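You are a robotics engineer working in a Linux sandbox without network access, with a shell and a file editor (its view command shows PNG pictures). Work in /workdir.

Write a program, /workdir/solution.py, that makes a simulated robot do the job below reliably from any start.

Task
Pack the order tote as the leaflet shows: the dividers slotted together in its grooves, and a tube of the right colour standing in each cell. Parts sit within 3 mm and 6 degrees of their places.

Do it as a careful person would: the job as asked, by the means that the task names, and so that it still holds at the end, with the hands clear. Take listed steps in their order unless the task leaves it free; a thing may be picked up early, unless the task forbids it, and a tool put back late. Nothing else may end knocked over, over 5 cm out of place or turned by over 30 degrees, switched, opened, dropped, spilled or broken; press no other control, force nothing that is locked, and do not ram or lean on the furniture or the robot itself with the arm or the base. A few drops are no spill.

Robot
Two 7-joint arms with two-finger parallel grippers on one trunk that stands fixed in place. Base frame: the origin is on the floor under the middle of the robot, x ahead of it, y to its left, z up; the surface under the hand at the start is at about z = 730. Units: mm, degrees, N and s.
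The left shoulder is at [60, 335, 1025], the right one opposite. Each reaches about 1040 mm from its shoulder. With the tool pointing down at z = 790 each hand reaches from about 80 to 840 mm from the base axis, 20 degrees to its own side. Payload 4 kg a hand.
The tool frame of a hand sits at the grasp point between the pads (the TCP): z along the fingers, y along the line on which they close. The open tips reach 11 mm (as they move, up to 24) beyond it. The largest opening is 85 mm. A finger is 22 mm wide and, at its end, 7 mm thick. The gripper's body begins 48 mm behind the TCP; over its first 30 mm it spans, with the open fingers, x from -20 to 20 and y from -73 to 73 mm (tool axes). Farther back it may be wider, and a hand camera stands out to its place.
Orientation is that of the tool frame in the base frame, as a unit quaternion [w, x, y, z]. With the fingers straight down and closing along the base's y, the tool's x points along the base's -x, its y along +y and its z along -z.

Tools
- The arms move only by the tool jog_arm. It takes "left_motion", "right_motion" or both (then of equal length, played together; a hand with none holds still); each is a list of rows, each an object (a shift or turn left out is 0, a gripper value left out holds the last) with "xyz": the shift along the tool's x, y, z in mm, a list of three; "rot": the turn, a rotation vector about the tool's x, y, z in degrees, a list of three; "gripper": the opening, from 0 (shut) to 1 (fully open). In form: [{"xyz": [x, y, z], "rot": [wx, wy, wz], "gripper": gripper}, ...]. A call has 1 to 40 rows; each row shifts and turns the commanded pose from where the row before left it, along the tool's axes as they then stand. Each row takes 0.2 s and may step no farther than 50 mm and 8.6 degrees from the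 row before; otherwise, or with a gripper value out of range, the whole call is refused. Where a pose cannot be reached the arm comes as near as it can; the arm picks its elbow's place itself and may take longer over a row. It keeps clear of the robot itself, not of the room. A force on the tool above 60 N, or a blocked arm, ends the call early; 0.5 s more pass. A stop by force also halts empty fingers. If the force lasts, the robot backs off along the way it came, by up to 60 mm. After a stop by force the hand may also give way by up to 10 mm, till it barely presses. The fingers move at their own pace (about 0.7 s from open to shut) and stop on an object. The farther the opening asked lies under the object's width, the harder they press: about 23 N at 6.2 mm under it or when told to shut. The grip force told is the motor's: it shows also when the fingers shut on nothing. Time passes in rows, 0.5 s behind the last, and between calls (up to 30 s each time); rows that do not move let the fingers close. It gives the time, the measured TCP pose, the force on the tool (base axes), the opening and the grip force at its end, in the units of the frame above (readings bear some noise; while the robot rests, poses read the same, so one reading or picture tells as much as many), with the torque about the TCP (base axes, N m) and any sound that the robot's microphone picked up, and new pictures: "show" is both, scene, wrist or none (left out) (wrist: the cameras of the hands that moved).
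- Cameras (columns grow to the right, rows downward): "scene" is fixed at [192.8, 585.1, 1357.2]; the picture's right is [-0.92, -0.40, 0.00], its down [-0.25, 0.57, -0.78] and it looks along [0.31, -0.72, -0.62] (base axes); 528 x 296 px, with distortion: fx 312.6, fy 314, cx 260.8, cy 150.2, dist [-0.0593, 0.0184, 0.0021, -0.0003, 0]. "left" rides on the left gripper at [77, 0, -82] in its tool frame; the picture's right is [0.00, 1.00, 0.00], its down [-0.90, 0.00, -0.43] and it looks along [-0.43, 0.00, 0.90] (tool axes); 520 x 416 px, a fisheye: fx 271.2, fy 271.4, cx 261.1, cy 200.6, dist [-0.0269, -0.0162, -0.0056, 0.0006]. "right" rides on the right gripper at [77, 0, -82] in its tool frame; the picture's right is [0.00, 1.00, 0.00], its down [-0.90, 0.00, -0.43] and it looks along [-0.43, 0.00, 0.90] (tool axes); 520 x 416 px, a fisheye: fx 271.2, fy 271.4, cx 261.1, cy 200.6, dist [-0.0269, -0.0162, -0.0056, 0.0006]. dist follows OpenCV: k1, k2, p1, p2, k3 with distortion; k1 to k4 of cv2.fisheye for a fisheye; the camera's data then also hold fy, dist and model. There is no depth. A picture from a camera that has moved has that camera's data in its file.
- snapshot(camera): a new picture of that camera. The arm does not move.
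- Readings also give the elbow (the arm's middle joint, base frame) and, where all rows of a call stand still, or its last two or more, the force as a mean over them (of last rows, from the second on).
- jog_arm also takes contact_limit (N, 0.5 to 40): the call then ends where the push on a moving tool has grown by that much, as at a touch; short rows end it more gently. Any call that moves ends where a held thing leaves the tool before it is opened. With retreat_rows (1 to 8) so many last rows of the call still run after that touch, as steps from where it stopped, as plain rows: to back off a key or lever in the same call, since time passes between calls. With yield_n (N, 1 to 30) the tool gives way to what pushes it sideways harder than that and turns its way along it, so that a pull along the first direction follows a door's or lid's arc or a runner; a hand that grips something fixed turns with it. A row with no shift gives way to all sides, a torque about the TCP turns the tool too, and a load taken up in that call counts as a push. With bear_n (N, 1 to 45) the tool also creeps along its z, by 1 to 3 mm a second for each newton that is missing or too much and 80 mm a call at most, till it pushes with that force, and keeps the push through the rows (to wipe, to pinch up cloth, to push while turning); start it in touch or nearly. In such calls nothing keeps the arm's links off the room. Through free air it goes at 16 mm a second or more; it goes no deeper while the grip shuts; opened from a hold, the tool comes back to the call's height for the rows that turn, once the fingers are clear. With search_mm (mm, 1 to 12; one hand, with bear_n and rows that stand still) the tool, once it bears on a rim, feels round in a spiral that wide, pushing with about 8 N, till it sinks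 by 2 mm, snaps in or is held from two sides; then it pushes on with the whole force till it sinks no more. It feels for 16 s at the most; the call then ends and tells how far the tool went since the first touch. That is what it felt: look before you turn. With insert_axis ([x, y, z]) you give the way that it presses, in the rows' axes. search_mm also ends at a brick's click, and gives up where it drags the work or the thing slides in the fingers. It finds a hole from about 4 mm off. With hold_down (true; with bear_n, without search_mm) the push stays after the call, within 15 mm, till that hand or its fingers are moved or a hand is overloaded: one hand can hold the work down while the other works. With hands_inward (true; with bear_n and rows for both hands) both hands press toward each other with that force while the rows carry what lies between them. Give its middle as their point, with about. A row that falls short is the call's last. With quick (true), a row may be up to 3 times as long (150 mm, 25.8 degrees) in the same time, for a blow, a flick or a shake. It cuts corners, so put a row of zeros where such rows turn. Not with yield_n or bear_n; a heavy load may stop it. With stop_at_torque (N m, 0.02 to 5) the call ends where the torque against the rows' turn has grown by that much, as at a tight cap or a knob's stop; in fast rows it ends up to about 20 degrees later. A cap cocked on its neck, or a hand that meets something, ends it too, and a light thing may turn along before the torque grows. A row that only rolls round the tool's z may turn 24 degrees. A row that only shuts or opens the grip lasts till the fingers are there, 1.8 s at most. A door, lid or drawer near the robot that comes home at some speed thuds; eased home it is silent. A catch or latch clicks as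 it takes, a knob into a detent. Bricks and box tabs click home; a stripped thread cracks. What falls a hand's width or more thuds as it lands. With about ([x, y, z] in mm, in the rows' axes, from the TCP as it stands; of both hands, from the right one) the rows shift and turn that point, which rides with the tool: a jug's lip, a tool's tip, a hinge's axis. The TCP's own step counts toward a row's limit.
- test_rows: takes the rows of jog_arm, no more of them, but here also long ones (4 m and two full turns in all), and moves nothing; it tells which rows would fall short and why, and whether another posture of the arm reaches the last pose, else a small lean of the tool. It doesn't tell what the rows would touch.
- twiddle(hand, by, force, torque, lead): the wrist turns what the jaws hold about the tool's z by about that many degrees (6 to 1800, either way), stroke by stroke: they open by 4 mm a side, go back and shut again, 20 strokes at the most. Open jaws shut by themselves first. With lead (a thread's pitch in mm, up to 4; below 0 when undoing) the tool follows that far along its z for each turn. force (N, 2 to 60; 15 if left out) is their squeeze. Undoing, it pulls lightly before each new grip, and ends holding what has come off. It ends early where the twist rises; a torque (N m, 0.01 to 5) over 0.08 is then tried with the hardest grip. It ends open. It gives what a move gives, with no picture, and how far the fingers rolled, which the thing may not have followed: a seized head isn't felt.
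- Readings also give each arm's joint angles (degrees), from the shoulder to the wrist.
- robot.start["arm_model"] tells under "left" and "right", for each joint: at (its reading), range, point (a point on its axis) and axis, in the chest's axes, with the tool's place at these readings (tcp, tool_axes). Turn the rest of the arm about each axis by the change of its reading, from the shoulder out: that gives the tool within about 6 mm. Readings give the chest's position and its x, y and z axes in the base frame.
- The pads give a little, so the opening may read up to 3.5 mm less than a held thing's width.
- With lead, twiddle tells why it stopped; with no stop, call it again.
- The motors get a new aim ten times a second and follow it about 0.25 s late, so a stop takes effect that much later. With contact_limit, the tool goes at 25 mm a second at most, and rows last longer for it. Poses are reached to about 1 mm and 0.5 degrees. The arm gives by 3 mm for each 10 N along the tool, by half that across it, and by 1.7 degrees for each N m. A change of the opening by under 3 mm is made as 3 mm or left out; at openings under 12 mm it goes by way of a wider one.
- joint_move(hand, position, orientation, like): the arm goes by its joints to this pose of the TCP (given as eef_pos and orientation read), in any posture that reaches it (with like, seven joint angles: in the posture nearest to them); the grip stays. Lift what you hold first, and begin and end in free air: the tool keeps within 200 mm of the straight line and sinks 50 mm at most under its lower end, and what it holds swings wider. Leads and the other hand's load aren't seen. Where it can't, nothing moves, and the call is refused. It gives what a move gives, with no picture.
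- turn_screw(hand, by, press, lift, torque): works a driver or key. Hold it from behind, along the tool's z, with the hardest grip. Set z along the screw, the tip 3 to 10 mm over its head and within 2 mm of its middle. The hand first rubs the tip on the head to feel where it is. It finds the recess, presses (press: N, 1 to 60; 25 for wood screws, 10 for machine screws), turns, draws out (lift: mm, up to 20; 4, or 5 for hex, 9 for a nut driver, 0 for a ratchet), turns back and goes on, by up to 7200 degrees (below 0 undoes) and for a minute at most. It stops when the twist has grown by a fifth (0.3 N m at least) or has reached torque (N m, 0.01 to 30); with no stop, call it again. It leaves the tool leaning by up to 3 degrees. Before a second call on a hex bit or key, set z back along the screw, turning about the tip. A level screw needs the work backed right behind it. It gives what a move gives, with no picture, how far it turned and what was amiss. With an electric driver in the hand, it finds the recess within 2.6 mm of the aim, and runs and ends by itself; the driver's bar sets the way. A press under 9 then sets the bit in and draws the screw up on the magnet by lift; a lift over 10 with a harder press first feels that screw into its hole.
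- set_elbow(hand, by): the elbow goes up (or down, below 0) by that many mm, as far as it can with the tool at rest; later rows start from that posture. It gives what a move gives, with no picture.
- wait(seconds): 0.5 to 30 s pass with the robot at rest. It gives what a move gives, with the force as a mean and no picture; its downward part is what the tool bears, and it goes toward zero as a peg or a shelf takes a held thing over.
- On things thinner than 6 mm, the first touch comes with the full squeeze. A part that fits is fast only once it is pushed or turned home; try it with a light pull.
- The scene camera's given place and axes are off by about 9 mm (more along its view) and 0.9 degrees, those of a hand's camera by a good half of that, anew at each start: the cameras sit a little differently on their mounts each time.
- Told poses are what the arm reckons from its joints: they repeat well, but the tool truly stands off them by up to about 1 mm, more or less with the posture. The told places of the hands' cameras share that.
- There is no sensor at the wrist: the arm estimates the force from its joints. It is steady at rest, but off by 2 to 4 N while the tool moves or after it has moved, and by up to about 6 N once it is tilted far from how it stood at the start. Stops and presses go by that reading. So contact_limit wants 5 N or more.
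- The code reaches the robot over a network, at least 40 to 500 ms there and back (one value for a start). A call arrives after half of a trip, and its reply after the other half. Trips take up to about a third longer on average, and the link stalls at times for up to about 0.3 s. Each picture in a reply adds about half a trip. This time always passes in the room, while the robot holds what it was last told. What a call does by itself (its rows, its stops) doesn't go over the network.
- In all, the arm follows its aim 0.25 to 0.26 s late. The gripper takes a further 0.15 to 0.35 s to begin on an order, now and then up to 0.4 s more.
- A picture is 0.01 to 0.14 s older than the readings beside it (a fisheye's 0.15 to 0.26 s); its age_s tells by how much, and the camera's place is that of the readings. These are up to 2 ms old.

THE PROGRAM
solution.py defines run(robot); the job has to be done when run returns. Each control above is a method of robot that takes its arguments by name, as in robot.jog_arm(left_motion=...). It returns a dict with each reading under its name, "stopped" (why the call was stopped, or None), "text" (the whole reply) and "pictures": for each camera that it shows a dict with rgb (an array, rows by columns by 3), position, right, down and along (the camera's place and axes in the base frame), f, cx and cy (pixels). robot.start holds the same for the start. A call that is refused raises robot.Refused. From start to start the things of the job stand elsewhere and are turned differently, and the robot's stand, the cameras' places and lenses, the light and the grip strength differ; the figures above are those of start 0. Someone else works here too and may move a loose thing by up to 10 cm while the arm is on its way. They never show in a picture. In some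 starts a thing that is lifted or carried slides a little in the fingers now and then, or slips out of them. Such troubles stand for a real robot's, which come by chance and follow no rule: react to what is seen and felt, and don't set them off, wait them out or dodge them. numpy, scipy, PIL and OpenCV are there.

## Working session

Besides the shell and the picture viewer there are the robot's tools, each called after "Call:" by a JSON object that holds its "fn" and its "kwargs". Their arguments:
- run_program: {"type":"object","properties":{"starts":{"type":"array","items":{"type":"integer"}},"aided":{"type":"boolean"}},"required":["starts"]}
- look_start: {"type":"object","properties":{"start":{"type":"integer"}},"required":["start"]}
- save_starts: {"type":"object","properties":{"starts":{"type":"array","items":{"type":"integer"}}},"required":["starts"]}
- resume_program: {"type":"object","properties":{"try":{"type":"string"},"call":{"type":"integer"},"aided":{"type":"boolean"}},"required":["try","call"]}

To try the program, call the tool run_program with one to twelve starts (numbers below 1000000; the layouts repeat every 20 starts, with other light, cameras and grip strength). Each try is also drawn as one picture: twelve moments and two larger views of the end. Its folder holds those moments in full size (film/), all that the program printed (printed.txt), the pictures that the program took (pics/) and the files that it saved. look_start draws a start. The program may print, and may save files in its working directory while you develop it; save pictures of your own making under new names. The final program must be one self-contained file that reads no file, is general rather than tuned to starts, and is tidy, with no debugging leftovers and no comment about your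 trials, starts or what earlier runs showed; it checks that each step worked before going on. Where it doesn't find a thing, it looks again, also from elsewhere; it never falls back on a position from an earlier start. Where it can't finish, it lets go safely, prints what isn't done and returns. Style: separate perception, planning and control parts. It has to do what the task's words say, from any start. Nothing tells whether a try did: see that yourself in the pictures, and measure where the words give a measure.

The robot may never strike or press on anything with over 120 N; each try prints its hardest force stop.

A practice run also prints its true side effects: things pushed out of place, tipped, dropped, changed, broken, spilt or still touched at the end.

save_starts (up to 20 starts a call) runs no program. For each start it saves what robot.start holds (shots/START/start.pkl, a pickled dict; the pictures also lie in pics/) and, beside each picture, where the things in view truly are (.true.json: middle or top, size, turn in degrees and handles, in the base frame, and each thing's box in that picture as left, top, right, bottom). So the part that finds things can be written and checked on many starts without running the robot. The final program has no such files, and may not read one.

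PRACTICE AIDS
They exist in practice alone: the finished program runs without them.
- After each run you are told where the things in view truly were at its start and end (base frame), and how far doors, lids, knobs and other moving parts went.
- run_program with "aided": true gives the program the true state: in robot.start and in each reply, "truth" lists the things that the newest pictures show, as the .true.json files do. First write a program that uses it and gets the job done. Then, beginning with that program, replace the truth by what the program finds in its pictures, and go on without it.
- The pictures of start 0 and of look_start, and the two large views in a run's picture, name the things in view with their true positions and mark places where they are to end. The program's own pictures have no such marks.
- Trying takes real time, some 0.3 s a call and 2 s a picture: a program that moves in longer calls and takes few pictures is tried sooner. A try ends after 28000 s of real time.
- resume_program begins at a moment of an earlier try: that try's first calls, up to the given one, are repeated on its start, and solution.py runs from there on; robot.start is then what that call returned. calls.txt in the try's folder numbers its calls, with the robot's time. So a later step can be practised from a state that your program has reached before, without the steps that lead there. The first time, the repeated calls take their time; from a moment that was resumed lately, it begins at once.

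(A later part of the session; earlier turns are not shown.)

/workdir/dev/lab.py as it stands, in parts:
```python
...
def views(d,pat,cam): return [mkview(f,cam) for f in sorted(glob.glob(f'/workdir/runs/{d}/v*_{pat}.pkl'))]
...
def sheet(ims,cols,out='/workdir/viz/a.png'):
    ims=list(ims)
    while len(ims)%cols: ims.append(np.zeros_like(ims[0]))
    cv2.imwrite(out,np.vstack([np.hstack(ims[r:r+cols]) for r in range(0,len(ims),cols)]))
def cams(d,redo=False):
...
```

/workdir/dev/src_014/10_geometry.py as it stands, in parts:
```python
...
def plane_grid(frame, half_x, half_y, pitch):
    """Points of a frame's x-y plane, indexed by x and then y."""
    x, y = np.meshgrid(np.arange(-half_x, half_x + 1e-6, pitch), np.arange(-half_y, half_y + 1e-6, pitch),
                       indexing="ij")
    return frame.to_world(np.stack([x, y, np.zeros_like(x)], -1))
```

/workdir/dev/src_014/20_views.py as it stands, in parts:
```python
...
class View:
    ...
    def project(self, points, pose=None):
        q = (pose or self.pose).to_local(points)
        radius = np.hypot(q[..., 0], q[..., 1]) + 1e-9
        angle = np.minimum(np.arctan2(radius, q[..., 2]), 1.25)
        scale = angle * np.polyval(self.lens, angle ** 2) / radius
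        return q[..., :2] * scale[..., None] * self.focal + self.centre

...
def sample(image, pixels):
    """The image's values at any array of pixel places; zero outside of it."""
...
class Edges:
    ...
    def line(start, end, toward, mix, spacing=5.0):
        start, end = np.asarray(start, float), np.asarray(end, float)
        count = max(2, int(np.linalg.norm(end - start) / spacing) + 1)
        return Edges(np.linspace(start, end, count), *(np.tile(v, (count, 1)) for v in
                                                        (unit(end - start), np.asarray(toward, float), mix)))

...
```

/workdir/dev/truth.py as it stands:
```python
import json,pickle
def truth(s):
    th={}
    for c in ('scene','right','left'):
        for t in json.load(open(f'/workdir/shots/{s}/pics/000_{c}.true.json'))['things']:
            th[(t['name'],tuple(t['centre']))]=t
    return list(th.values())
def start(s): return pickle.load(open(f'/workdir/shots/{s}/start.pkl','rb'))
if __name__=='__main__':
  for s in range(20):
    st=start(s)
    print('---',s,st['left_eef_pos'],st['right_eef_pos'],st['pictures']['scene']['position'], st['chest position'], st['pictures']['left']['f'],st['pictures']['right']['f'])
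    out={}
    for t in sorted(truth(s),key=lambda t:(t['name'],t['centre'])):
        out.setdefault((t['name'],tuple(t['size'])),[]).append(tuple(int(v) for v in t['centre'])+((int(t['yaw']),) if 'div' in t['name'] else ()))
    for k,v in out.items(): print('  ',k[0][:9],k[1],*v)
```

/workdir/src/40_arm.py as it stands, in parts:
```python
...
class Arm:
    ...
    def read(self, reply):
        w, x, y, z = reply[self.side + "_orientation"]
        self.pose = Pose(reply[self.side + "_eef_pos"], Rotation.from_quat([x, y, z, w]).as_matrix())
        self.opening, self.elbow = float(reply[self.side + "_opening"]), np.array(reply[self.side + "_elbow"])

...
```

```bash
cd /workdir && cat dev/ed.py dev/build.sh dev/drops.py dev/cfg.py dev/trace.py && cat dev/t_fall.py dev/lab.py
```

```text
def sub(f,a,b,n=1):
    f='/workdir/src/'+f if '/' not in f else f
    s=open(f).read(); assert s.count(a)>=1,(f,a); open(f,'w').write(s.replace(a,b) if n==0 else s.replace(a,b,n))
def between(f,a,b,new):
    f='/workdir/src/'+f if '/' not in f else f
    s=open(f).read(); i=s.index(a); j=s.index(b,i) if b else len(s); open(f,'w').write(s[:i]+new+s[j:])
#!/bin/bash
# usage: build.sh [harness files...]  (none -> final program)
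cd /workdir
if [ $# -eq 0 ]; then cat src/*.py > solution.py; else cat src/*.py dev/harness.py "$@" > solution.py; fi
python3 -m py_compile solution.py && wc -l solution.py
# deliberately lets go of loads while carrying them, to practise the recoveries (dev only)
import random
RNG = random.Random(); DROP = dict(tube=0.45, divider=0.0, only_dividers=False, at_lift=0.65); DROPPED = Counter()
_travel0 = Arm._travel
def _travel(self, rows, show):
    if self.load and SPY[0].tag == 'seat' and show == 'wrist':
        key = len(self.scene.filled); DROPPED[key] += 1
        if DROPPED[key] == 1 and RNG.random() < DROP['tube' if self.load.is_tube else 'divider']:
            first = next(i for i, r in enumerate(rows) if r is self.STILL)
            k = max(0, first - RNG.randint(0, 2)) if RNG.random() < DROP['at_lift'] else RNG.randint(first, max(first, len(rows) - 4))
            load, self.load = self.load, None
            rows = [dict(r) for r in rows[:min(k + 5, 39)]]; rows[k]['gripper'] = (self.opening + 12) / 85
            self._jog(rows); self._jog([{'gripper': 0.0}]); self.aim = self.pose
            log('DROP', name_of(load), 'row', k, self.pose.p.round())
            raise Setback('(test) dropped a ' + name_of(load))
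    return _travel0(self, rows, show)
Arm._travel = _travel
_undone = Packer.undone
Packer.undone = lambda self: [s for s in _undone(self) if not (DROP['only_dividers'] and s.is_tube)]
DROP.update(tube=0.0, divider=1.0, only_dividers=True)
# tags pictures, logs plans and scene updates, compares with truth when aided
def brief(p): return 'None' if p is None else '%s%s%s m%.2f' % (p.kind, p.middle.round(1), '' if p.upright else ' z%s x%s' % (p.pose.R[:, 2].round(2).tolist(), p.pose.R[:, 0].round(2).tolist()), p.merit)
SPY = []
def _tagged(cls, name):
    f = getattr(cls, name)
    def g(self, *a, **k):
        old = SPY[0].tag; SPY[0].tag = name if name != 'look' else old
        if name in ('inspect',): log('INSPECT', np.round(a[0]))
        if name == 'carry_out': log('PLAN', a[0].sign, brief(a[0].part), '->', a[0].place.kind, a[0].place.pose.p.round(), 'open %.0f' % a[0].grasp.opening, 'grip', a[0].grasp.grip.p.round(), 'HO %s' % a[0].handover.place.p if a[0].handover else '')
        try: return f(self, *a, **k)
        finally:
            SPY[0].tag = old
            if name == 'calibrate':
                c = self.arms[a[0]].camera; log('CAL', a[0], c.mount.p, c.gain.round(2), self.scene.tote.p, heading(self.scene.tote.R[:, 0]).round(2))
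                CAL['lr'[a[0] < 0]] = (c.mount.p, c.mount.R, c.gain, self.scene.tote.p, self.scene.tote.R); pickle.dump(CAL, open('cal.pk', 'wb'))
            if name == 'read_the_leaflet' and self.scene.leaflet: log('LEAF', ' '.join(''.join(k[0] for k in r) for r in self.scene.leaflet.rows), self.scene.leaflet.stand.frame.p.round(), self.scene.leaflet.stand.half_size)
            if name == 'inspect': log('SCENE filled', len(self.scene.filled), 'missing', self.scene.unaccounted(), 'loose', len(self.scene.loose))
    setattr(cls, name, g)
CAL = {}
for _n in ('find_the_tote', 'calibrate', 'read_the_leaflet', 'inspect'): _tagged(Workplace, _n)
for _n in ('carry_out', 'pick', 'hand_over', 'seat', 'put', 'put_away'): _tagged(Packer, _n)
_refit_part, _fit_pose, _refit_tube, _refit_divider = refit_part, fit_pose, refit_tube, refit_divider
def refit_part(views, part, tote, *a, **k):
    r = _refit_part(views, part, tote, *a, **k); log('REFIT', SPY[0].tag, brief(part), '=>', 'None' if r is None else '%s m%.2f' % ((r.middle - part.middle).round(1), r.merit)); return r
_refit_tote = refit_tote
def refit_tote(*a):
    r = _refit_tote(*a)
    if r is None or r.gap_to(a[1])[0] > 2.5: log('TOTE', SPY[0].tag, r and r.p.round(1))
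    return r
def print(*a):
    log('PRINT', *a)
    if 'Setback' not in a[0]: builtins.print(str(a[0])[:100])
_run = run
def run(robot):
    SPY.append(Spy(robot)); t0 = time.process_time()
    try: _run(SPY[0])
    except Exception: log(traceback.format_exc()); builtins.print(traceback.format_exc()[-600:])
    log('END t', SPY[0].last['t'], 'cpu %.0f' % (time.process_time() - t0))
def truth_line():
    out = []
    for t in SPY[0].truth:
        c = t.get('centre'); tube = 'tube' in t['name']
        if c is not None and (t.get('tilt', 0) > 3 or min(abs(c[2] - z) for z in ((777, 768, 781) if tube else (763, 767))) > 1.5): out.append('%s%s t%.0f y%.0f' % (t['name'].split()[0], np.round(c, 1), t.get('tilt', 0), t.get('yaw', 0)))
    return '; '.join(out)
_observe = observe
def observe(scene, views, point):
    _observe(scene, views, point)
    log('ODD', '; '.join(brief(p) for p in scene.loose if not p.upright or p.merit < 0.6), '|| TRUE', truth_line())
# random fallen parts through planner and routes (no simulator)
__name__='x'
exec(open('/workdir/dev/t_plan.py').read())
def add_leaflet(sc,rng):
    R=np.column_stack([[0,-1,0],[.5,0,.866],[-.866,0,.5]]); foot=Pose([sc.tote.p[0]+rng.uniform(175,250),sc.tote.p[1]+rng.uniform(-60,60),730],R)
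    sc.leaflet=Leaflet(ROWS,Solid(foot@Pose([0,145,-70]),np.array([210.,160,70])))
def lying(sc,kind,xy,yaw):
    on=abs(xy[1]-sc.tote.p[1])<345 and -190<xy[0]-sc.tote.p[0]<110
    return Part(kind,Pose([*xy,(739 if on else 730)+17],frame_along(level(yaw)))@Pose(38*UP))
def free(sc,p,m=-0.5): return clearance(Solid.of(p).skin(6.),sc.solids())>m and not over_tote(sc.tote,p.middle)
def fall_tube(sc,rng,near,kind):
    for _ in range(999):
        p=lying(sc,kind,near[:2]+rng.normal(size=2)*rng.choice([30,60,120]),rng.uniform(0,360))
        if free(sc,p) and p.middle[0]>sc.tote.p[0]-190:
            if rng.random()<.5:   # rolls till it meets something
                d=np.cross(UP,p.pose.R[:,2])*rng.choice([-1,1])
                for k in range(75):
                    q=lying(sc,kind,(p.middle+2*d)[:2],heading(p.pose.R[:,2]))
                    if not free(sc,q) or q.middle[0]<sc.tote.p[0]-190: break
                    p=q
            return p
def fall_div(sc,rng,old):
    lean=rng.random()<.6 and len([q for q in sc.loose if not q.is_tube])>0
    for _ in range(9999):
        yaw=90+rng.normal()*rng.choice([1,5,20]); s=rng.choice([-1,1]); t=rng.uniform(25,75) if lean else 90
        R=turn(yaw*UP)@turn([s*t,0,0]); mid=old.middle+[rng.normal()*30,rng.normal()*10,0]
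        p=Part(old.kind,Pose(mid,R)@Pose(24*UP)); low=Solid.of(p).skin(6.)[:,2].min(); p=p.at(p.pose.moved((751-low)*UP))
        g=clearance(Solid.of(p).skin(4.),[x for x in sc.solids() if x.part])
        if g>0 and (t==90 or clearance(p.pose.to_world([[0,0,0],[30,0,0],[-30,0,0]]),[x for x in sc.solids() if x.part])<3.5): return p
def route(sc,sign,a,b,other,load=None,op=60):
    pts=hand_points(op); lowest=848
    if load is not None: pts=np.vstack([pts,Solid.of(load).skin(8.)]); lowest-=18 if load.is_tube else 44
    way=plan_route(sign,a,b,pts,sc.solids()+hand_solids(other,85),lowest); ps=[q for leg in zip([a]+way,way) for q in glide(sign,*leg,25.)]
    P=np.array([posture(sign,q) for q in ps]); return max(strain(sign,q) for q in ps),P[:,3].min(),max(q.p[2] for q in ps)
def play(sc,p):
    s=p.sign; tool=p.part.pose@p.grasp.grip; hv=tool.moved(HOVER*way_out(tool)); pk=lambda s:park_pose(s,sc.tote); out=[route(sc,s,pk(s),hv,pk(-s))]
    sc.loose.remove(p.part); load=p.part.at(p.grasp.grip.inverse()); at=tool.moved(0 if p.part.upright else 55*UP)
    if p.handover:
        m=p.handover.place@p.grasp.grip; out.append(route(sc,s,at,m,pk(-s),load)); at=p.handover.place@p.handover.grasp.grip
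        out.append(route(sc,-s,pk(-s),at.moved(HOVER*UP),m)); out.append(route(sc,s,m@Pose(-HOVER*UP),pk(s),at)); s=-s; load=p.part.at(p.handover.grasp.grip.inverse())
    out.append(route(sc,s,at,(sc.tote@p.seat).moved((p.part.height+14 if p.place.upright else 55)*UP),pk(-s),load))
    if p.place in sc.slots: sc.filled.append(p.place)
    else: sc.loose.append(sc.in_base(p.place))
    o=np.array(out); return o[:,0].max(),o[:,1].min(),o[:,2].max()
def trial(seed,what):
    rng=np.random.default_rng(seed); sc=true_scene(int(rng.choice([0,1,2,3,5,8,11,13,16,17,18,19]))); add_leaflet(sc,rng)
    sc.loose=[p for p in sc.loose if sc.leaflet.stand.gaps(p.pose.p)>60]
    if len(sc.loose_of('green'))<2: sc.loose.append(Part('green',Pose(sc.tote.p+[-141,231,22]))); sc.homes.append(sc.in_tote(sc.loose[-1]))
    k=rng.integers(0,5) if what=='div' else rng.integers(5,16)
    for slot in sc.slots[:k]:
        c=sc.loose_of(slot.kind)
        if c: sc.loose.remove(min(c,key=lambda p:np.linalg.norm(p.middle-sc.tote.p)+rng.uniform(0,60)))
        sc.filled.append(slot)
    slot=sc.slots[k]; c=sc.loose_of(slot.kind)
    if not c: return None
    old=c[rng.integers(len(c))]
    for p in c:
        if what!='div' or p is old: sc.loose.remove(p)
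    if what=='div':
        for p in c:
            if p is not old and slot.kind=='long': sc.loose.remove(p)
        p=fall_div(sc,rng,old)
        if p is None: return None
        sc.loose.append(p)
        if p.tilt>89: sc.loose=[q for q in sc.loose if q.kind!=slot.kind]+[p]
    else:
        p=fall_tube(sc,rng,old.middle,slot.kind); sc.loose.append(p)
        if rng.random()<.3:
            nb=min((q for q in sc.loose if q.is_tube and q.upright),key=lambda q:np.linalg.norm(q.middle-p.middle),default=None)
            if nb: sc.loose.remove(nb); sc.loose.append(fall_tube(sc,rng,nb.middle,nb.kind))
    return sc,slot,p
if sys.argv[1] in('div','tube'):
  ok=n=0
  for seed in range(int(sys.argv[2]),int(sys.argv[3])):
    r=trial(seed,sys.argv[1])
    if r is None: continue
    sc,slot,p0=r; out=[]; t0=time.time(); n+=1; W=[]
    for step in range(7):
        p=plan_packing(sc,slot) or plan_clearing(sc,slot)
        if p is None: out.append('NONE'); break
        out.append('LR'[p.sign<0]+('H' if p.handover else 'D' if p.place is slot else ('aside' if p.place.upright else 'shift')+('*' if p.part.kind==slot.kind else '')))
        try: W.append(play(sc,p))
        except Setback as e: out.append('ROUTE'); break
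        if slot in sc.filled: ok+=1; break
    W=np.array(W+[(0,99,0)]); bad=slot not in sc.filled or W[:,0].max()>0.6 or W[:,1].min()<20 or time.time()-t0>25
    if bad or len(sys.argv)>4: print(seed,slot.kind,(p0.middle-sc.tote.p).round(),'tilt %.0f'%p0.tilt,*out,'strain %.1f bend %.0f z %.0f'%(W[:,0].max(),W[:,1].min(),W[:,2].max()),'%.0fs'%(time.time()-t0),flush=True)
  print('ok',ok,'of',n)
import glob,pickle,sys,time,os,re
sys.path.insert(0,"/workdir/dev")
exec(''.join(open(f).read() for f in sorted(glob.glob('/workdir/src/*.py'))))
np.set_printoptions(suppress=True,precision=2,linewidth=200)
S9=[1,2,3,5,8,9,11,13,16,17,18,19]
def load(f): return pickle.load(open(f,'rb'))
def mkview(f,cam):
    p=load(f); v=View(p,p['tcp'],p['open'],cam,getattr(cam,'tote',None)); v.name=os.path.basename(f)[:-4]; v.truth=p.get('truth'); return v
def views(d,pat,cam): return [mkview(f,cam) for f in sorted(glob.glob(f'/workdir/runs/{d}/v*_{pat}.pkl'))]
def canvas(v,sc=2,g=1.2): return cv2.resize(np.clip(v.rgb[:,:,::-1]*g,0,255).astype(np.uint8),None,fx=sc,fy=sc,interpolation=cv2.INTER_CUBIC)
def dots(im,uv,c,sc=2,r=1):
    for u in np.reshape(uv,(-1,2)): cv2.circle(im,tuple((np.clip((u+.5)*sc-.5,-9999,9999)*16).round().astype(int).tolist()),r*16,c,-1,cv2.LINE_AA,4)
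def sheet(ims,cols,out='/workdir/viz/a.png'):
    ims=list(ims)
    while len(ims)%cols: ims.append(np.zeros_like(ims[0]))
    cv2.imwrite(out,np.vstack([np.hstack(ims[r:r+cols]) for r in range(0,len(ims),cols)]))
def cams(d,redo=False):
    f=f'/workdir/runs/{d}/cal.pk'
    if redo or not os.path.exists(f):
        out={}; T=None
        for side in 'rl':
            c=HandCamera(); vs=views(d,side+'_cal*',c)+views(d,side+'_over',c)[:1]+views(d,side+'_leaf',c)+views(d,side+'_first',c)
            if not vs: continue
            T=T or search_tote(vs[0],np.r_[vs[0].pose.p[:2],793.],200,[-4,0,4])[0]
            t=calibrate(c,vs,T); out[side]=(c.mount.p,c.mount.R,c.gain,t.p,t.R)
        pickle.dump(out,open(f,'wb'))
    r={}
    for side,(p,R,g,tp,tR) in load(f).items():
        c=HandCamera(); c.mount=Pose(p,R); c.gain=g; c.tote=Pose(tp,tR); r[side]=c
    return r
def inspections(d):
    """(point, side, views, truth) for each inspect of a run"""
    C=cams(d); out=[]; cur=None
    for l in open(f'/workdir/runs/{d}/log.txt'):
        if l.startswith('INSPECT'): cur=(np.array(l[l.index('[')+1:l.index(']')].split(),float),[]); 
        m=re.match(r'\s+#(\d+) ([lr]) .*PIC inspect',l)
        if m and cur: cur[1].append('/workdir/runs/%s/v%03d_%s_inspect.pkl'%(d,int(m[1]),m[2]))
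        if l.startswith('SCENE') and cur and cur[1]: out.append((cur[0],os.path.basename(cur[1][0]).split('_')[1],cur[1])); cur=None
    for p,side,fs in out: yield p,C[side],fs
```

```bash
cd /workdir && cat src/24_leaflet.py; for d in runs/016_*; do echo == $d; grep -c . $d/log.txt; grep -i "setback\|Stopped\|packed\|finished" $d/printed.txt | cut -c1-110 | uniq -c | head -30; done
```

```text
# ----------------------------------------------------------------------------------------------
# Perception: the leaflet
# ----------------------------------------------------------------------------------------------


@dataclass
class Leaflet:
    """The colours of its plan by row (far to near) and column (left to right), and the room that its stand takes."""

    rows: list
    stand: Solid


def printed_dots(view, colour):
    """Rays through the middles of the small round patches of a colour."""
    pixels, radii = colour_spots(view, colour, 2.2)
    pixels, radii = pixels[radii < 14], radii[radii < 14]
    ring = np.array([level(angle)[:2] for angle in range(0, 360, 15)])
    for _ in range(6):
        inside = sum(sample(view.caps[colour], pixels[:, None] + ring * (radii[:, None, None] + beyond))
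                     for beyond in (0.0, 0.7, 1.4))
        pixels = pixels + 0.8 * (inside[..., None] * ring).mean(1)
    return view.rays(pixels)


def dots_in_space(views):
    """Every point at which two views may show the same dot, and its colour."""
    points, colours = [np.zeros((0, 3))], []
    for colour in CAP_MIX:
        rays = [printed_dots(view, colour) for view in views]
        for (first, a), (second, b) in itertools.combinations(zip(views, rays), 2):
            base, a, b = second.pose.p - first.pose.p, a[:, None], b[None]
            normal = np.cross(a, b)
            square = (normal ** 2).sum(-1) + 1e-9
            reach = (np.cross(base, b) * normal).sum(-1) / square
            meet = (np.abs(normal @ base) < 2.5 * np.sqrt(square)) & (square > 0.04) & (reach > 120) & (reach < 600)
            points.append((first.pose.p + reach[..., None] * a)[meet])
            colours += [colour] * len(points[-1])
    return np.vstack(points), np.array(colours)


def find_plan(points):
    """Indices of twelve points that form a small square lattice of three level rows of four, the top row first."""
    tree, best = cKDTree(points), (0.2, None)
    places = np.array([(1.0, row, column) for row in range(3) for column in range(4)])
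    for i, j in tree.query_pairs(100.0):
        if np.cross(points[i], points[j])[2] > 0:
            i, j = j, i
        step = (points[j] - points[i]) / 3
        pitch = np.linalg.norm(step)
        if pitch < 12 or abs(step[2]) > 0.15 * pitch:
            continue
        drops = (points - points[i]) / 2
        square = (np.abs(np.linalg.norm(drops, axis=1) / pitch - 1) < 0.2) & (np.abs(drops @ step) < 0.2 * pitch ** 2)
        for drop in drops[square & (drops[:, 2] < -0.3 * pitch)]:
            members = tree.query(places @ [points[i], drop, step])[1]
            lattice = places @ np.linalg.lstsq(places, points[members], rcond=None)[0]
            miss = np.linalg.norm(lattice - points[members], axis=1).max() / pitch
            if miss < best[0] and len(set(members)) == 12:
                best = miss, members
    return best[1]


def read_leaflet(views, table_z):
    """Reads the leaflet's picture from above, or gives None."""
    points, colours = dots_in_space(views)
    members = find_plan(points) if len(points) >= 12 else None
    if members is None:
        return None
    dots = points[members].reshape(3, 4, 3)
    right = unit((dots[:, -1] - dots[:, 0]).sum(0) * [1, 1, 0])
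    normal = unit(np.cross(right, (dots[0] - dots[-1]).sum(0)))
    sheet = Pose(dots.mean((0, 1)), np.column_stack([right, np.cross(normal, right), normal]))
    sheet = sheet.moved(sheet.R[:, 1] * (table_z - sheet.p[2]) / sheet.R[2, 1])
    stand = Solid(sheet @ Pose([-PLAN_OFF_MIDDLE, LEAFLET_SIZE[1] / 2 - 15, -LEAFLET_SIZE[2] / 2]), LEAFLET_SIZE / 2)
    return Leaflet(colours[members].reshape(3, 4).tolist(), stand)


== runs/016_start400
347
      1 The tote is packed.
== runs/016_start402
332
      1 Stopped: a long divider could not be brought into its place.
      1 Not finished. Still to be packed: long divider, short divider, short divider, short divider.
== runs/016_start405
405
      1 The tote is packed.
== runs/016_start411
322
      1 The tote is packed.
== runs/016_start413
652
      1 Stopped: a long divider could not be brought into its place.
      1 Not finished. Still to be packed: long divider, short divider, short divider, short divider.
== runs/016_start418
402
      1 Stopped: a long divider could not be brought into its place.
      1 Not finished. Still to be packed: long divider, short divider, short divider, short divider.
```

```bash
cd /workdir && for s in 402 413 418; do echo == $s; grep -E "^(PLAN|PRINT|DROP|ODD|REFIT)" runs/016_start$s/log.txt | cut -c1-260 | uniq -c | head -42; done; head -c 1500 dev/t_plan.py
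```

```text
== 402
      2 ODD  || TRUE 
      1 PLAN -1 long[ 544.9 -225.4  763. ] m0.63 -> long [21.  0. -2.] open 25 grip [0. 0. 4.] 
      1 REFIT pick long[ 544.9 -225.4  763. ] m0.63 => [0. 0. 0.] m0.79
      1 DROP long divider row 0 [ 535. -153.  863.]
      1 PRINT Setback: (test) dropped a long divider.
      1 REFIT inspect long[510.7  25.2 767. ] m1.00 => None
      1 REFIT inspect long[468.7  25.3 767. ] m1.00 => None
      1 REFIT inspect short[489.8  67.3 767. ] m1.00 => None
      1 REFIT inspect short[489.7  25.3 767. ] m1.00 => None
      1 REFIT inspect short[489.6 -16.7 767. ] m1.00 => None
      1 ODD  || TRUE long[ 575. -222.  750.] t115 y-90
      1 REFIT inspect short[489.6 -16.7 767. ] m1.00 => None
      1 ODD long[ 574.3 -223.   749.1] z[0.92, -0.0, -0.38] x[0.0, 1.0, -0.0] m0.93 || TRUE long[ 575. -222.  750.] t115 y-90
      1 PLAN -1 long[ 410.2 -224.9  763. ] m0.83 -> long [21.  0. -2.] open 25 grip [0. 0. 4.] 
      1 REFIT pick long[ 410.2 -224.9  763. ] m0.83 => [-0.6  0.3  0. ] m0.77
      1 REFIT put long[510.6  25.2 767. ] m1.00 => [ 0.5  0.  -0.4] m0.94
      1 PRINT Setback: no long divider can be taken.
      1 REFIT inspect long[468.6  25.1 767. ] m1.00 => None
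      1 REFIT inspect short[489.7  67.  767. ] m1.00 => None
      1 REFIT inspect short[489.6  25.  767. ] m1.00 => None
      1 REFIT inspect short[489.5 -17.  767. ] m1.00 => None
      1 ODD long[ 574.3 -223.   749.1] z[0.92, -0.0, -0.38] x[0.0, 1.0, -0.0] m0.93 || TRUE long[ 575. -222.  750.] t115 y-90
      1 ODD long[ 574.7 -222.7  749.8] z[0.93, 0.0, -0.38] x[0.0, 1.0, 0.0] m0.94 || TRUE long[ 575. -222.  750.] t115 y-90
      1 PRINT Setback: no long divider can be taken.
      1 REFIT inspect long[468.5  25.3 767. ] m1.00 => None
      1 REFIT inspect short[489.6  67.2 767. ] m1.00 => None
      1 REFIT inspect short[489.5  25.2 767. ] m1.00 => None
      1 REFIT inspect short[489.4 -16.8 767. ] m1.00 => None
      1 ODD long[ 574.7 -222.7  749.8] z[0.93, 0.0, -0.38] x[0.0, 1.0, 0.0] m0.94 || TRUE long[ 575. -222.  750.] t115 y-90
      1 ODD long[ 574.7 -222.7  749.9] z[0.92, 0.0, -0.39] x[0.0, 1.0, 0.01] m0.95; short[ 500.  -224.7  763. ] m0.59 || TRUE long[ 575. -222.  750.] t115 y-90
      1 PRINT Setback: no long divider can be taken.
      1 REFIT inspect long[468.5  25.4 767. ] m1.00 => None
      1 REFIT inspect short[489.6  67.3 767. ] m1.00 => None
      1 REFIT inspect short[489.5  25.3 767. ] m1.00 => None
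      1 REFIT inspect short[489.5 -16.7 767. ] m1.00 => None
      1 ODD long[ 574.7 -222.7  749.9] z[0.92, 0.0, -0.39] x[0.0, 1.0, 0.01] m0.95; short[ 500.  -224.7  763. ] m0.59 || TRUE long[ 575. -222.  750.] t115 y-90
      1 ODD long[ 574.6 -223.2  749.5] z[0.93, -0.0, -0.38] x[0.0, 1.0, 0.01] m0.93 || TRUE long[ 575. -222.  750.] t115 y-90
      1 PRINT Setback: no long divider can be taken.
      1 REFIT inspect long[468.6  25.1 767. ] m1.00 => None
      1 REFIT inspect short[489.8  67.1 767. ] m1.00 => None
      1 REFIT inspect short[489.6  25.1 767. ] m1.00 => None
      1 REFIT inspect short[489.5 -16.9 767. ] m1.00 => None
== 413
      4 ODD  || TRUE 
      1 REFIT inspect long[460.3  25.2 767. ] m1.00 => None
      1 REFIT inspect long[418.3  25.3 767. ] m1.00 => None
      1 REFIT inspect short[439.4  67.3 767. ] m1.00 => None
      1 REFIT inspect short[439.3  25.3 767. ] m1.00 => None
      1 REFIT inspect short[439.2 -16.7 767. ] m1.00 => None
      1 ODD  || TRUE 
      1 PLAN -1 long[ 495.3 -225.8  763. ] m0.68 -> long [21.  0. -2.] open 25 grip [0. 0. 4.] 
      1 REFIT pick long[ 495.3 -225.8  763. ] m0.68 => [0.3 0.3 0. ] m0.73
      1 DROP long divider row 2 [475. -83. 862.]
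      1 PRINT Setback: (test) dropped a long divider.
      1 REFIT inspect long[461.8  24.7 767. ] m1.00 => None
      1 REFIT inspect long[419.8  24.9 767. ] m1.00 => None
      1 REFIT inspect short[440.9  66.8 767. ] m1.00 => None
      1 REFIT inspect short[440.8  24.8 767. ] m1.00 => None
      1 REFIT inspect short[440.6 -17.2 767. ] m1.00 => None
      1 ODD  || TRUE long[ 474. -225.  757.] t76 y-90; short[ 449. -225.  763.] t5 y-90
      1 REFIT inspect long[461.9  25.  767. ] m1.00 => None
      1 REFIT inspect short[440.9  25.1 767. ] m1.00 => None
      1 REFIT inspect short[440.7 -16.9 767. ] m1.00 => None
      1 ODD long[ 475.3 -225.9  754.3] z[-0.98, -0.01, 0.18] x[-0.01, 1.0, 0.01] m0.73 || TRUE long[ 474. -225.  757.] t76 y-90; short[ 449. -225.  763.] t5 y-90
      1 PLAN -1 long[ 360.9 -225.3  763. ] m0.80 -> long [21.  0. -2.] open 25 grip [0. 0. 4.] 
      1 REFIT pick long[ 360.9 -225.3  763. ] m0.80 => [-0.6 -0.1  0. ] m0.78
      1 REFIT put long[461.4  24.8 767. ] m1.00 => [-0.3  0.1  0.3] m0.92
      1 PLAN -1 long[ 475.3 -225.9  754.3] z[-0.98, -0.01, 0.18] x[-0.01, 1.0, 0.01] m0.73 -> long [-21.   0.  -2.] open 59 grip [-74. -14. -24.] HO [420.  144.9 960. ]
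      1 REFIT pick long[ 475.3 -225.9  754.3] z[-0.98, -0.01, 0.18] x[-0.01, 1.0, 0.01] m0.73 => None
      1 PRINT Setback: a long divider is not where it was.
      1 REFIT inspect long[419.5  25.2 767. ] m1.00 => None
      1 REFIT inspect short[440.7  67.  767. ] m1.00 => None
      1 REFIT inspect short[440.5  25.  767. ] m1.00 => None
      1 REFIT inspect short[440.3 -17.  767. ] m1.00 => None
      1 ODD  || TRUE long[ 474. -225.  757.] t76 y-90; short[ 449. -225.  763.] t4 y-90
      1 ODD short[ 475.2 -247.2  753.7] z[0.98, -0.02, -0.2] x[0.01, 1.0, -0.04] m0.49; long[ 467.4 -224.8  772.3] z[-0.91, -0.0, 0.41] x[-0.06, 0.99, -0.13] m0.49 || TRUE long[ 474. -225.  757.] t76 y-90; short[ 449. -225.  763.] t4 y-90
      1 PLAN -1 long[ 467.4 -224.8  772.3] z[-0.91, -0.0, 0.41] x[-0.06, 0.99, -0.13] m0.49 -> long [-21.   0.  -2.] open 59 grip [-56. -14. -24.] HO [420. 145. 960.]
      1 REFIT pick long[ 467.4 -224.8  772.3] z[-0.91, -0.0, 0.41] x[-0.06, 0.99, -0.13] m0.49 => None
      1 PRINT Setback: a long divider is not where it was.
      1 REFIT inspect long[419.7  25.1 767. ] m1.00 => None
      1 REFIT inspect short[440.9  66.9 767. ] m1.00 => None
      1 REFIT inspect short[440.7  24.9 767. ] m1.00 => None
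      1 REFIT inspect short[440.4 -17.  767. ] m1.00 => None
      1 ODD short[ 475.2 -247.2  753.7] z[0.98, -0.02, -0.2] x[0.01, 1.0, -0.04] m0.49 || TRUE long[ 474. -225.  757.] t76 y-90; short[ 449. -225.  763.] t4 y-90
      1 ODD long[ 473.9 -225.9  755.7] z[-0.98, -0.0, 0.2] x[0.0, 1.0, 0.02] m0.66; short[ 465.8 -221.9  784.7] z[-0.15, 0.39, 0.91] x[-0.29, 0.86, -0.42] m0.50 || TRUE long[ 474. -225.  757.] t76 y-90; short[ 449. -225.  763.] t4 y-90
== 418
      4 ODD  || TRUE 
      1 PLAN -1 long[ 545.4 -374.6  763. ] m0.67 -> long [21.  0. -2.] open 25 grip [0. 0. 4.] 
      1 REFIT pick long[ 545.4 -374.6  763. ] m0.67 => [ 0.  -0.6  0. ] m0.74
      1 DROP long divider row 0 [ 536. -303.  863.]
      1 PRINT Setback: (test) dropped a long divider.
      1 REFIT inspect long[ 511.4 -124.4  767. ] m1.00 => None
      1 REFIT inspect long[ 469.4 -124.5  767. ] m1.00 => None
      1 REFIT inspect short[490.4 -82.4 767. ] m1.00 => None
      1 REFIT inspect short[ 490.4 -124.4  767. ] m1.00 => None
      1 REFIT inspect short[ 490.5 -166.4  767. ] m1.00 => None
      1 ODD  || TRUE long[ 524. -375.  758.] t75 y-90; short[ 499. -375.  763.] t4 y-90
      1 REFIT inspect short[ 490.5 -166.4  767. ] m1.00 => None
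      1 ODD long[ 525.3 -375.3  756.1] z[-0.97, -0.01, 0.24] x[-0.01, 1.0, 0.0] m0.62; short[ 497.7 -374.5  763. ] m0.57 || TRUE long[ 524. -375.  758.] t75 y-90; short[ 499. -375.  763.] t4 y-90
      1 PLAN -1 long[ 410.8 -374.9  763. ] m0.81 -> long [21.  0. -2.] open 25 grip [0. 0. 4.] 
      1 REFIT pick long[ 410.8 -374.9  763. ] m0.81 => [-0.3  0.   0. ] m0.76
      1 REFIT put long[ 511.4 -124.3  767. ] m1.00 => [-0.3  0.   0.4] m0.94
      1 PLAN -1 long[ 525.3 -375.3  756.1] z[-0.97, -0.01, 0.24] x[-0.01, 1.0, 0.0] m0.62 -> long [-21.   0.  -2.] open 59 grip [-74. -14. -24.] HO [420.   -4.2 960. ]
      1 REFIT pick long[ 525.3 -375.3  756.1] z[-0.97, -0.01, 0.24] x[-0.01, 1.0, 0.0] m0.62 => None
      1 PRINT Setback: a long divider is not where it was.
      1 REFIT inspect long[ 469.1 -124.   767. ] m1.00 => None
      1 REFIT inspect short[490.2 -82.  767. ] m1.00 => None
      1 REFIT inspect short[ 490.1 -124.   767. ] m1.00 => None
      1 REFIT inspect short[ 490. -166.  767.] m1.00 => None
      1 ODD short[ 497.7 -374.5  763. ] m0.57 || TRUE long[ 524. -375.  758.] t75 y-90; short[ 499. -375.  763.] t4 y-90
      1 ODD short[ 500.7 -374.6  757.2] z[0.23, 0.01, -0.97] x[0.0, 1.0, 0.01] m0.60 || TRUE long[ 524. -375.  758.] t75 y-90; short[ 499. -375.  763.] t4 y-90
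      1 ODD short[ 500.7 -374.6  757.2] z[0.23, 0.01, -0.97] x[0.0, 1.0, 0.01] m0.60; long[ 524.8 -376.8  757.4] z[-0.96, -0.01, 0.27] x[-0.0, 1.0, 0.02] m0.80 || TRUE long[ 524. -375.  758.] t75 y-90; short[ 499. -375.  763.] t4 y-90
      1 PLAN -1 long[ 524.8 -376.8  757.4] z[-0.96, -0.01, 0.27] x[-0.0, 1.0, 0.02] m0.80 -> long [-21.   0.  -2.] open 59 grip [-74. -14. -24.] HO [420.  -4. 960.]
      1 REFIT pick long[ 524.8 -376.8  757.4] z[-0.96, -0.01, 0.27] x[-0.0, 1.0, 0.02] m0.80 => [0.2 0.9 0. ] m0.51
      1 REFIT hand_over long[420.4  -4.1 935.9] z[0.0, 0.0, 1.0] x[0.94, 0.34, -0.0] m0.51 => None
      1 DROP long divider row 12 [ 470. -123.  856.]
      1 PRINT Setback: (test) dropped a long divider.
      1 REFIT inspect long[ 469.2 -123.8  767. ] m1.00 => None
      1 REFIT inspect short[490.3 -81.9 767. ] m1.00 => None
      1 REFIT inspect short[ 490.2 -123.9  767. ] m1.00 => None
      1 REFIT inspect short[ 490.1 -165.9  767. ] m1.00 => None
      1 ODD short[ 500.7 -374.6  757.2] z[0.23, 0.01, -0.97] x[0.0, 1.0, 0.01] m0.60; long[ 454.1 -120.7  780.7] z[-0.81, -0.39, 0.43] x[-0.27, 0.91, 0.3] m0.96 || TRUE long[ 454. -121.  780.] t63 y107
      1 PLAN -1 long[ 454.1 -120.7  780.7] z[-0.81, -0.39, 0.43] x[-0.27, 0.91, 0.3] m0.96 -> long [-21.   0.  -2.] open 59 grip [ 56. -14. -24.] HO [420.   -3.9 960. ]
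      1 REFIT pick long[ 454.1 -120.7  780.7] z[-0.81, -0.39, 0.43] x[-0.27, 0.91, 0.3] m0.96 => [1.4 0.1 0. ] m0.52
      1 PRINT Setback: the fingers met something on their way to a long divider.
      1 REFIT inspect long[ 468.5 -124.6  767. ] m1.00 => None
      1 REFIT inspect short[489.3 -82.5 767. ] m1.00 => None
      1 REFIT inspect short[ 489.5 -124.5  767. ] m1.00 => None
exec(open('/workdir/dev/lab.py').read())
from truth import truth
ROWS=[['red','red','blue','green'],['yellow','red','blue','blue'],['yellow','yellow','red','green']]
def true_scene(s):
    tr=truth(s); sc=Scene(); dv=[t for t in tr if 'div' in t['name']]; K=np.mean([t['centre'] for t in dv],0)
    sc.tote=Pose([K[0]+35,K[1]+250,793]); sc.slots=packing_list(ROWS)
    for t in tr:
        c=np.array(t['centre'],float)
        if 'div' in t['name']: sc.loose.append(Part('long' if max(t['size'])>150 else 'short',Pose(c+24*UP,turn(90*UP))))
        elif c[2]>760: sc.loose.append(Part(t['name'].split()[0],Pose(c+38*UP)))
        else: sc.loose.append(Part(t['name'].split()[0],Pose(c+[38,0,0],frame_along(level(0)))))
    sc.homes=[sc.in_tote(p) for p in sc.loose if p.upright and abs(p.pose.p[2]-p.height-739)<2]
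    if s==9:
        d='009_start9'; sc.leaflet=read_leaflet(views(d,'r_leaf',cams(d)['r']),730)
    return sc
if __name__=='__main__':
  for s in map(int,sys.argv[1:]):
    sc=true_scene(s); out=[]; t0=time.time()
    for slot in sc.slots:
        p=plan_packing(sc,slot)
        if p is None: out.append(slot.kind[0]+':NONE'); sc.filled.append(slot); continue
        y,l=yaw_and_lean((p.part.pose@p.grasp.grip).R); y2,l2=yaw_and_lean((sc.tote@p.seat).R)
        out.append('%s:%s%d>%d%s%s'%(slot.kind[0],'L' if p.sign>0 else 'R',round(y),round(y2),'/%d'%np.linalg.norm(l) if np.linalg.norm(l)>1 else '',' HO%s'%p.handover.place.p if p.handover else ''))
        sc.loose.remove(p.p
```

```bash
cd /workdir && cat dev/t4.py; cat dev/harness.py; grep -H "REFIT hand_over" runs/01[3-6]_*/log.txt | cut -c1-200
```

```text
exec(open('/workdir/dev/lab.py').read())
ims=[]
for d in sys.argv[1:]:
    C=cams(d); fs=sorted(glob.glob(f'/workdir/runs/{d}/v*_hand_over.pkl'))[:2]
    for f in fs:
        v=mkview(f,C[os.path.basename(f)[5]]); ims.append((canvas(v,1),np.repeat((v.card*255).astype(np.uint8)[...,None],3,2)))
sheet([a[:300,60:460] for a,b in ims]+[b[:300,60:460] for a,b in ims],4)


# ======================= dev harness =======================
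import pickle, builtins, time, traceback
np.set_printoptions(suppress=True, precision=1, linewidth=200)
_log = open('log.txt', 'w')
def log(*a): builtins.print(*a, file=_log, flush=True)
class Spy:
    def __init__(s, robot):
        s.robot = robot; s.start = robot.start; s.Refused = robot.Refused; s.n = 0; s.tag = ''; s.truth = robot.start.get('truth') or []; s.last = robot.start
    def __getattr__(s, name):
        def call(**k):
            r = getattr(s.robot, name)(**k); s.n += 1
            if name == 'test_rows':
                log('  #%d test_rows' % s.n, r['text'][:300].replace('\n', ' | ')); return r
            s.last = r; s.truth = r.get('truth') or s.truth
            side = k.get('hand') or ('left' if 'left_motion' in k else 'right')
            q = r[side + '_orientation']; yl = yaw_and_lean(Rotation.from_quat([*q[1:], q[0]]).as_matrix())
            log('  #%d %s%s t%.0f' % (s.n, side[0], '' if name == 'jog_arm' else ' ' + name, r['t']), np.array(r[side + '_eef_pos']), 'y%.0f' % yl[0], yl[1].round() if np.abs(yl[1]).max() > 1 else '',
                'o%.1f' % r[side + '_opening'], 'F', np.array(r[side + '_ft_force']).round(), 'J', np.array(r[side + '_joint angles']).round().astype(int), 'E', np.array(r[side + '_elbow']).round().astype(int), 'PIC ' + s.tag if r.get('pictures') else '', ('STOP ' + r['stopped'][10:90]) if r['stopped'] else '')
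            for cam, pic in (r.get('pictures') or {}).items():
                d = dict(pic); d.update(side=cam, tag=s.tag, truth=r.get('truth'))
                if cam != 'scene': d.update(tcp=np.array(r[cam + '_eef_pos']), open=r[cam + '_opening'])
                pickle.dump(d, open('v%03d_%s%s.pkl' % (s.n, cam[0], '_' + s.tag if s.tag else ''), 'wb'))
            return r
        return call
runs/013_start200/log.txt:REFIT hand_over red[420.8  -0.7 972.4] m0.93 => [ 1.2  5.7 -1.1] m0.79
runs/013_start208/log.txt:REFIT hand_over short[ 419.3 -130.1  935.3] z[-0.0, 0.0, 1.0] x[-1.0, 0.0, -0.0] m0.66 => [-1.2  1.8  4.8] m0.51
runs/013_start208/log.txt:REFIT hand_over blue[420.5  -0.2 970.7] z[-0.0, 0.0, 1.0] x[-0.5, 0.86, -0.0] m0.88 => [0.7 2.6 0.5] m1.00
runs/013_start211/log.txt:REFIT hand_over blue[ 420.7 -129.8  920.7] m0.63 => [3.  2.1 1.5] m0.97
runs/013_start211/log.txt:REFIT hand_over green[ 501.  -130.3  919.5] z[0.01, -0.0, 1.0] x[-0.17, -0.99, -0.0] m0.76 => [1.4 2.6 0.3] m0.96
runs/013_start218/log.txt:REFIT hand_over blue[420.    0.7 971.7] z[0.01, 0.0, 1.0] x[0.17, 0.98, -0.0] m0.90 => [-1.3 -1.8 -1.7] m0.96
runs/016_start405/log.txt:REFIT hand_over long[418.8  93.7 935.7] m0.56 => [-1.2 -2.4  0.2] m0.59
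runs/016_start411/log.txt:REFIT hand_over short[420.4  75.5 936. ] z[0.0, -0.0, 1.0] x[-0.94, -0.35, -0.0] m0.76 => [-1.8 -0.1 -2. ] m0.57
runs/016_start418/log.txt:REFIT hand_over long[420.4  -4.1 935.9] z[0.0, 0.0, 1.0] x[0.94, 0.34, -0.0] m0.51 => None
```

```bash
cd /workdir && cat > dev/t6.py <<'E'
exec(open('/workdir/dev/lab.py').read())
d='016_start400'; C=cams(d); ims=[]
vs=views(d,'l_calibrate',C['l'])
T=C['l'].tote
for v in vs[:2]+vs[5:6]:
    g=plane_grid(T,75,95,0.4); im=sample(v.rgb,v.project(g))[::-1,::-1,::-1]
    im=np.clip(im*1.5,0,255).astype(np.uint8).copy()
    for k in range(0,90,10): cv2.line(im,(int((95-k)/0.4),0),(int((95-k)/0.4),8),(0,0,255),1)
    ims.append(im)
sheet(ims,3)
E
rm -f viz/a.png; python3 dev/t6.py
```

```text
(no output)
```

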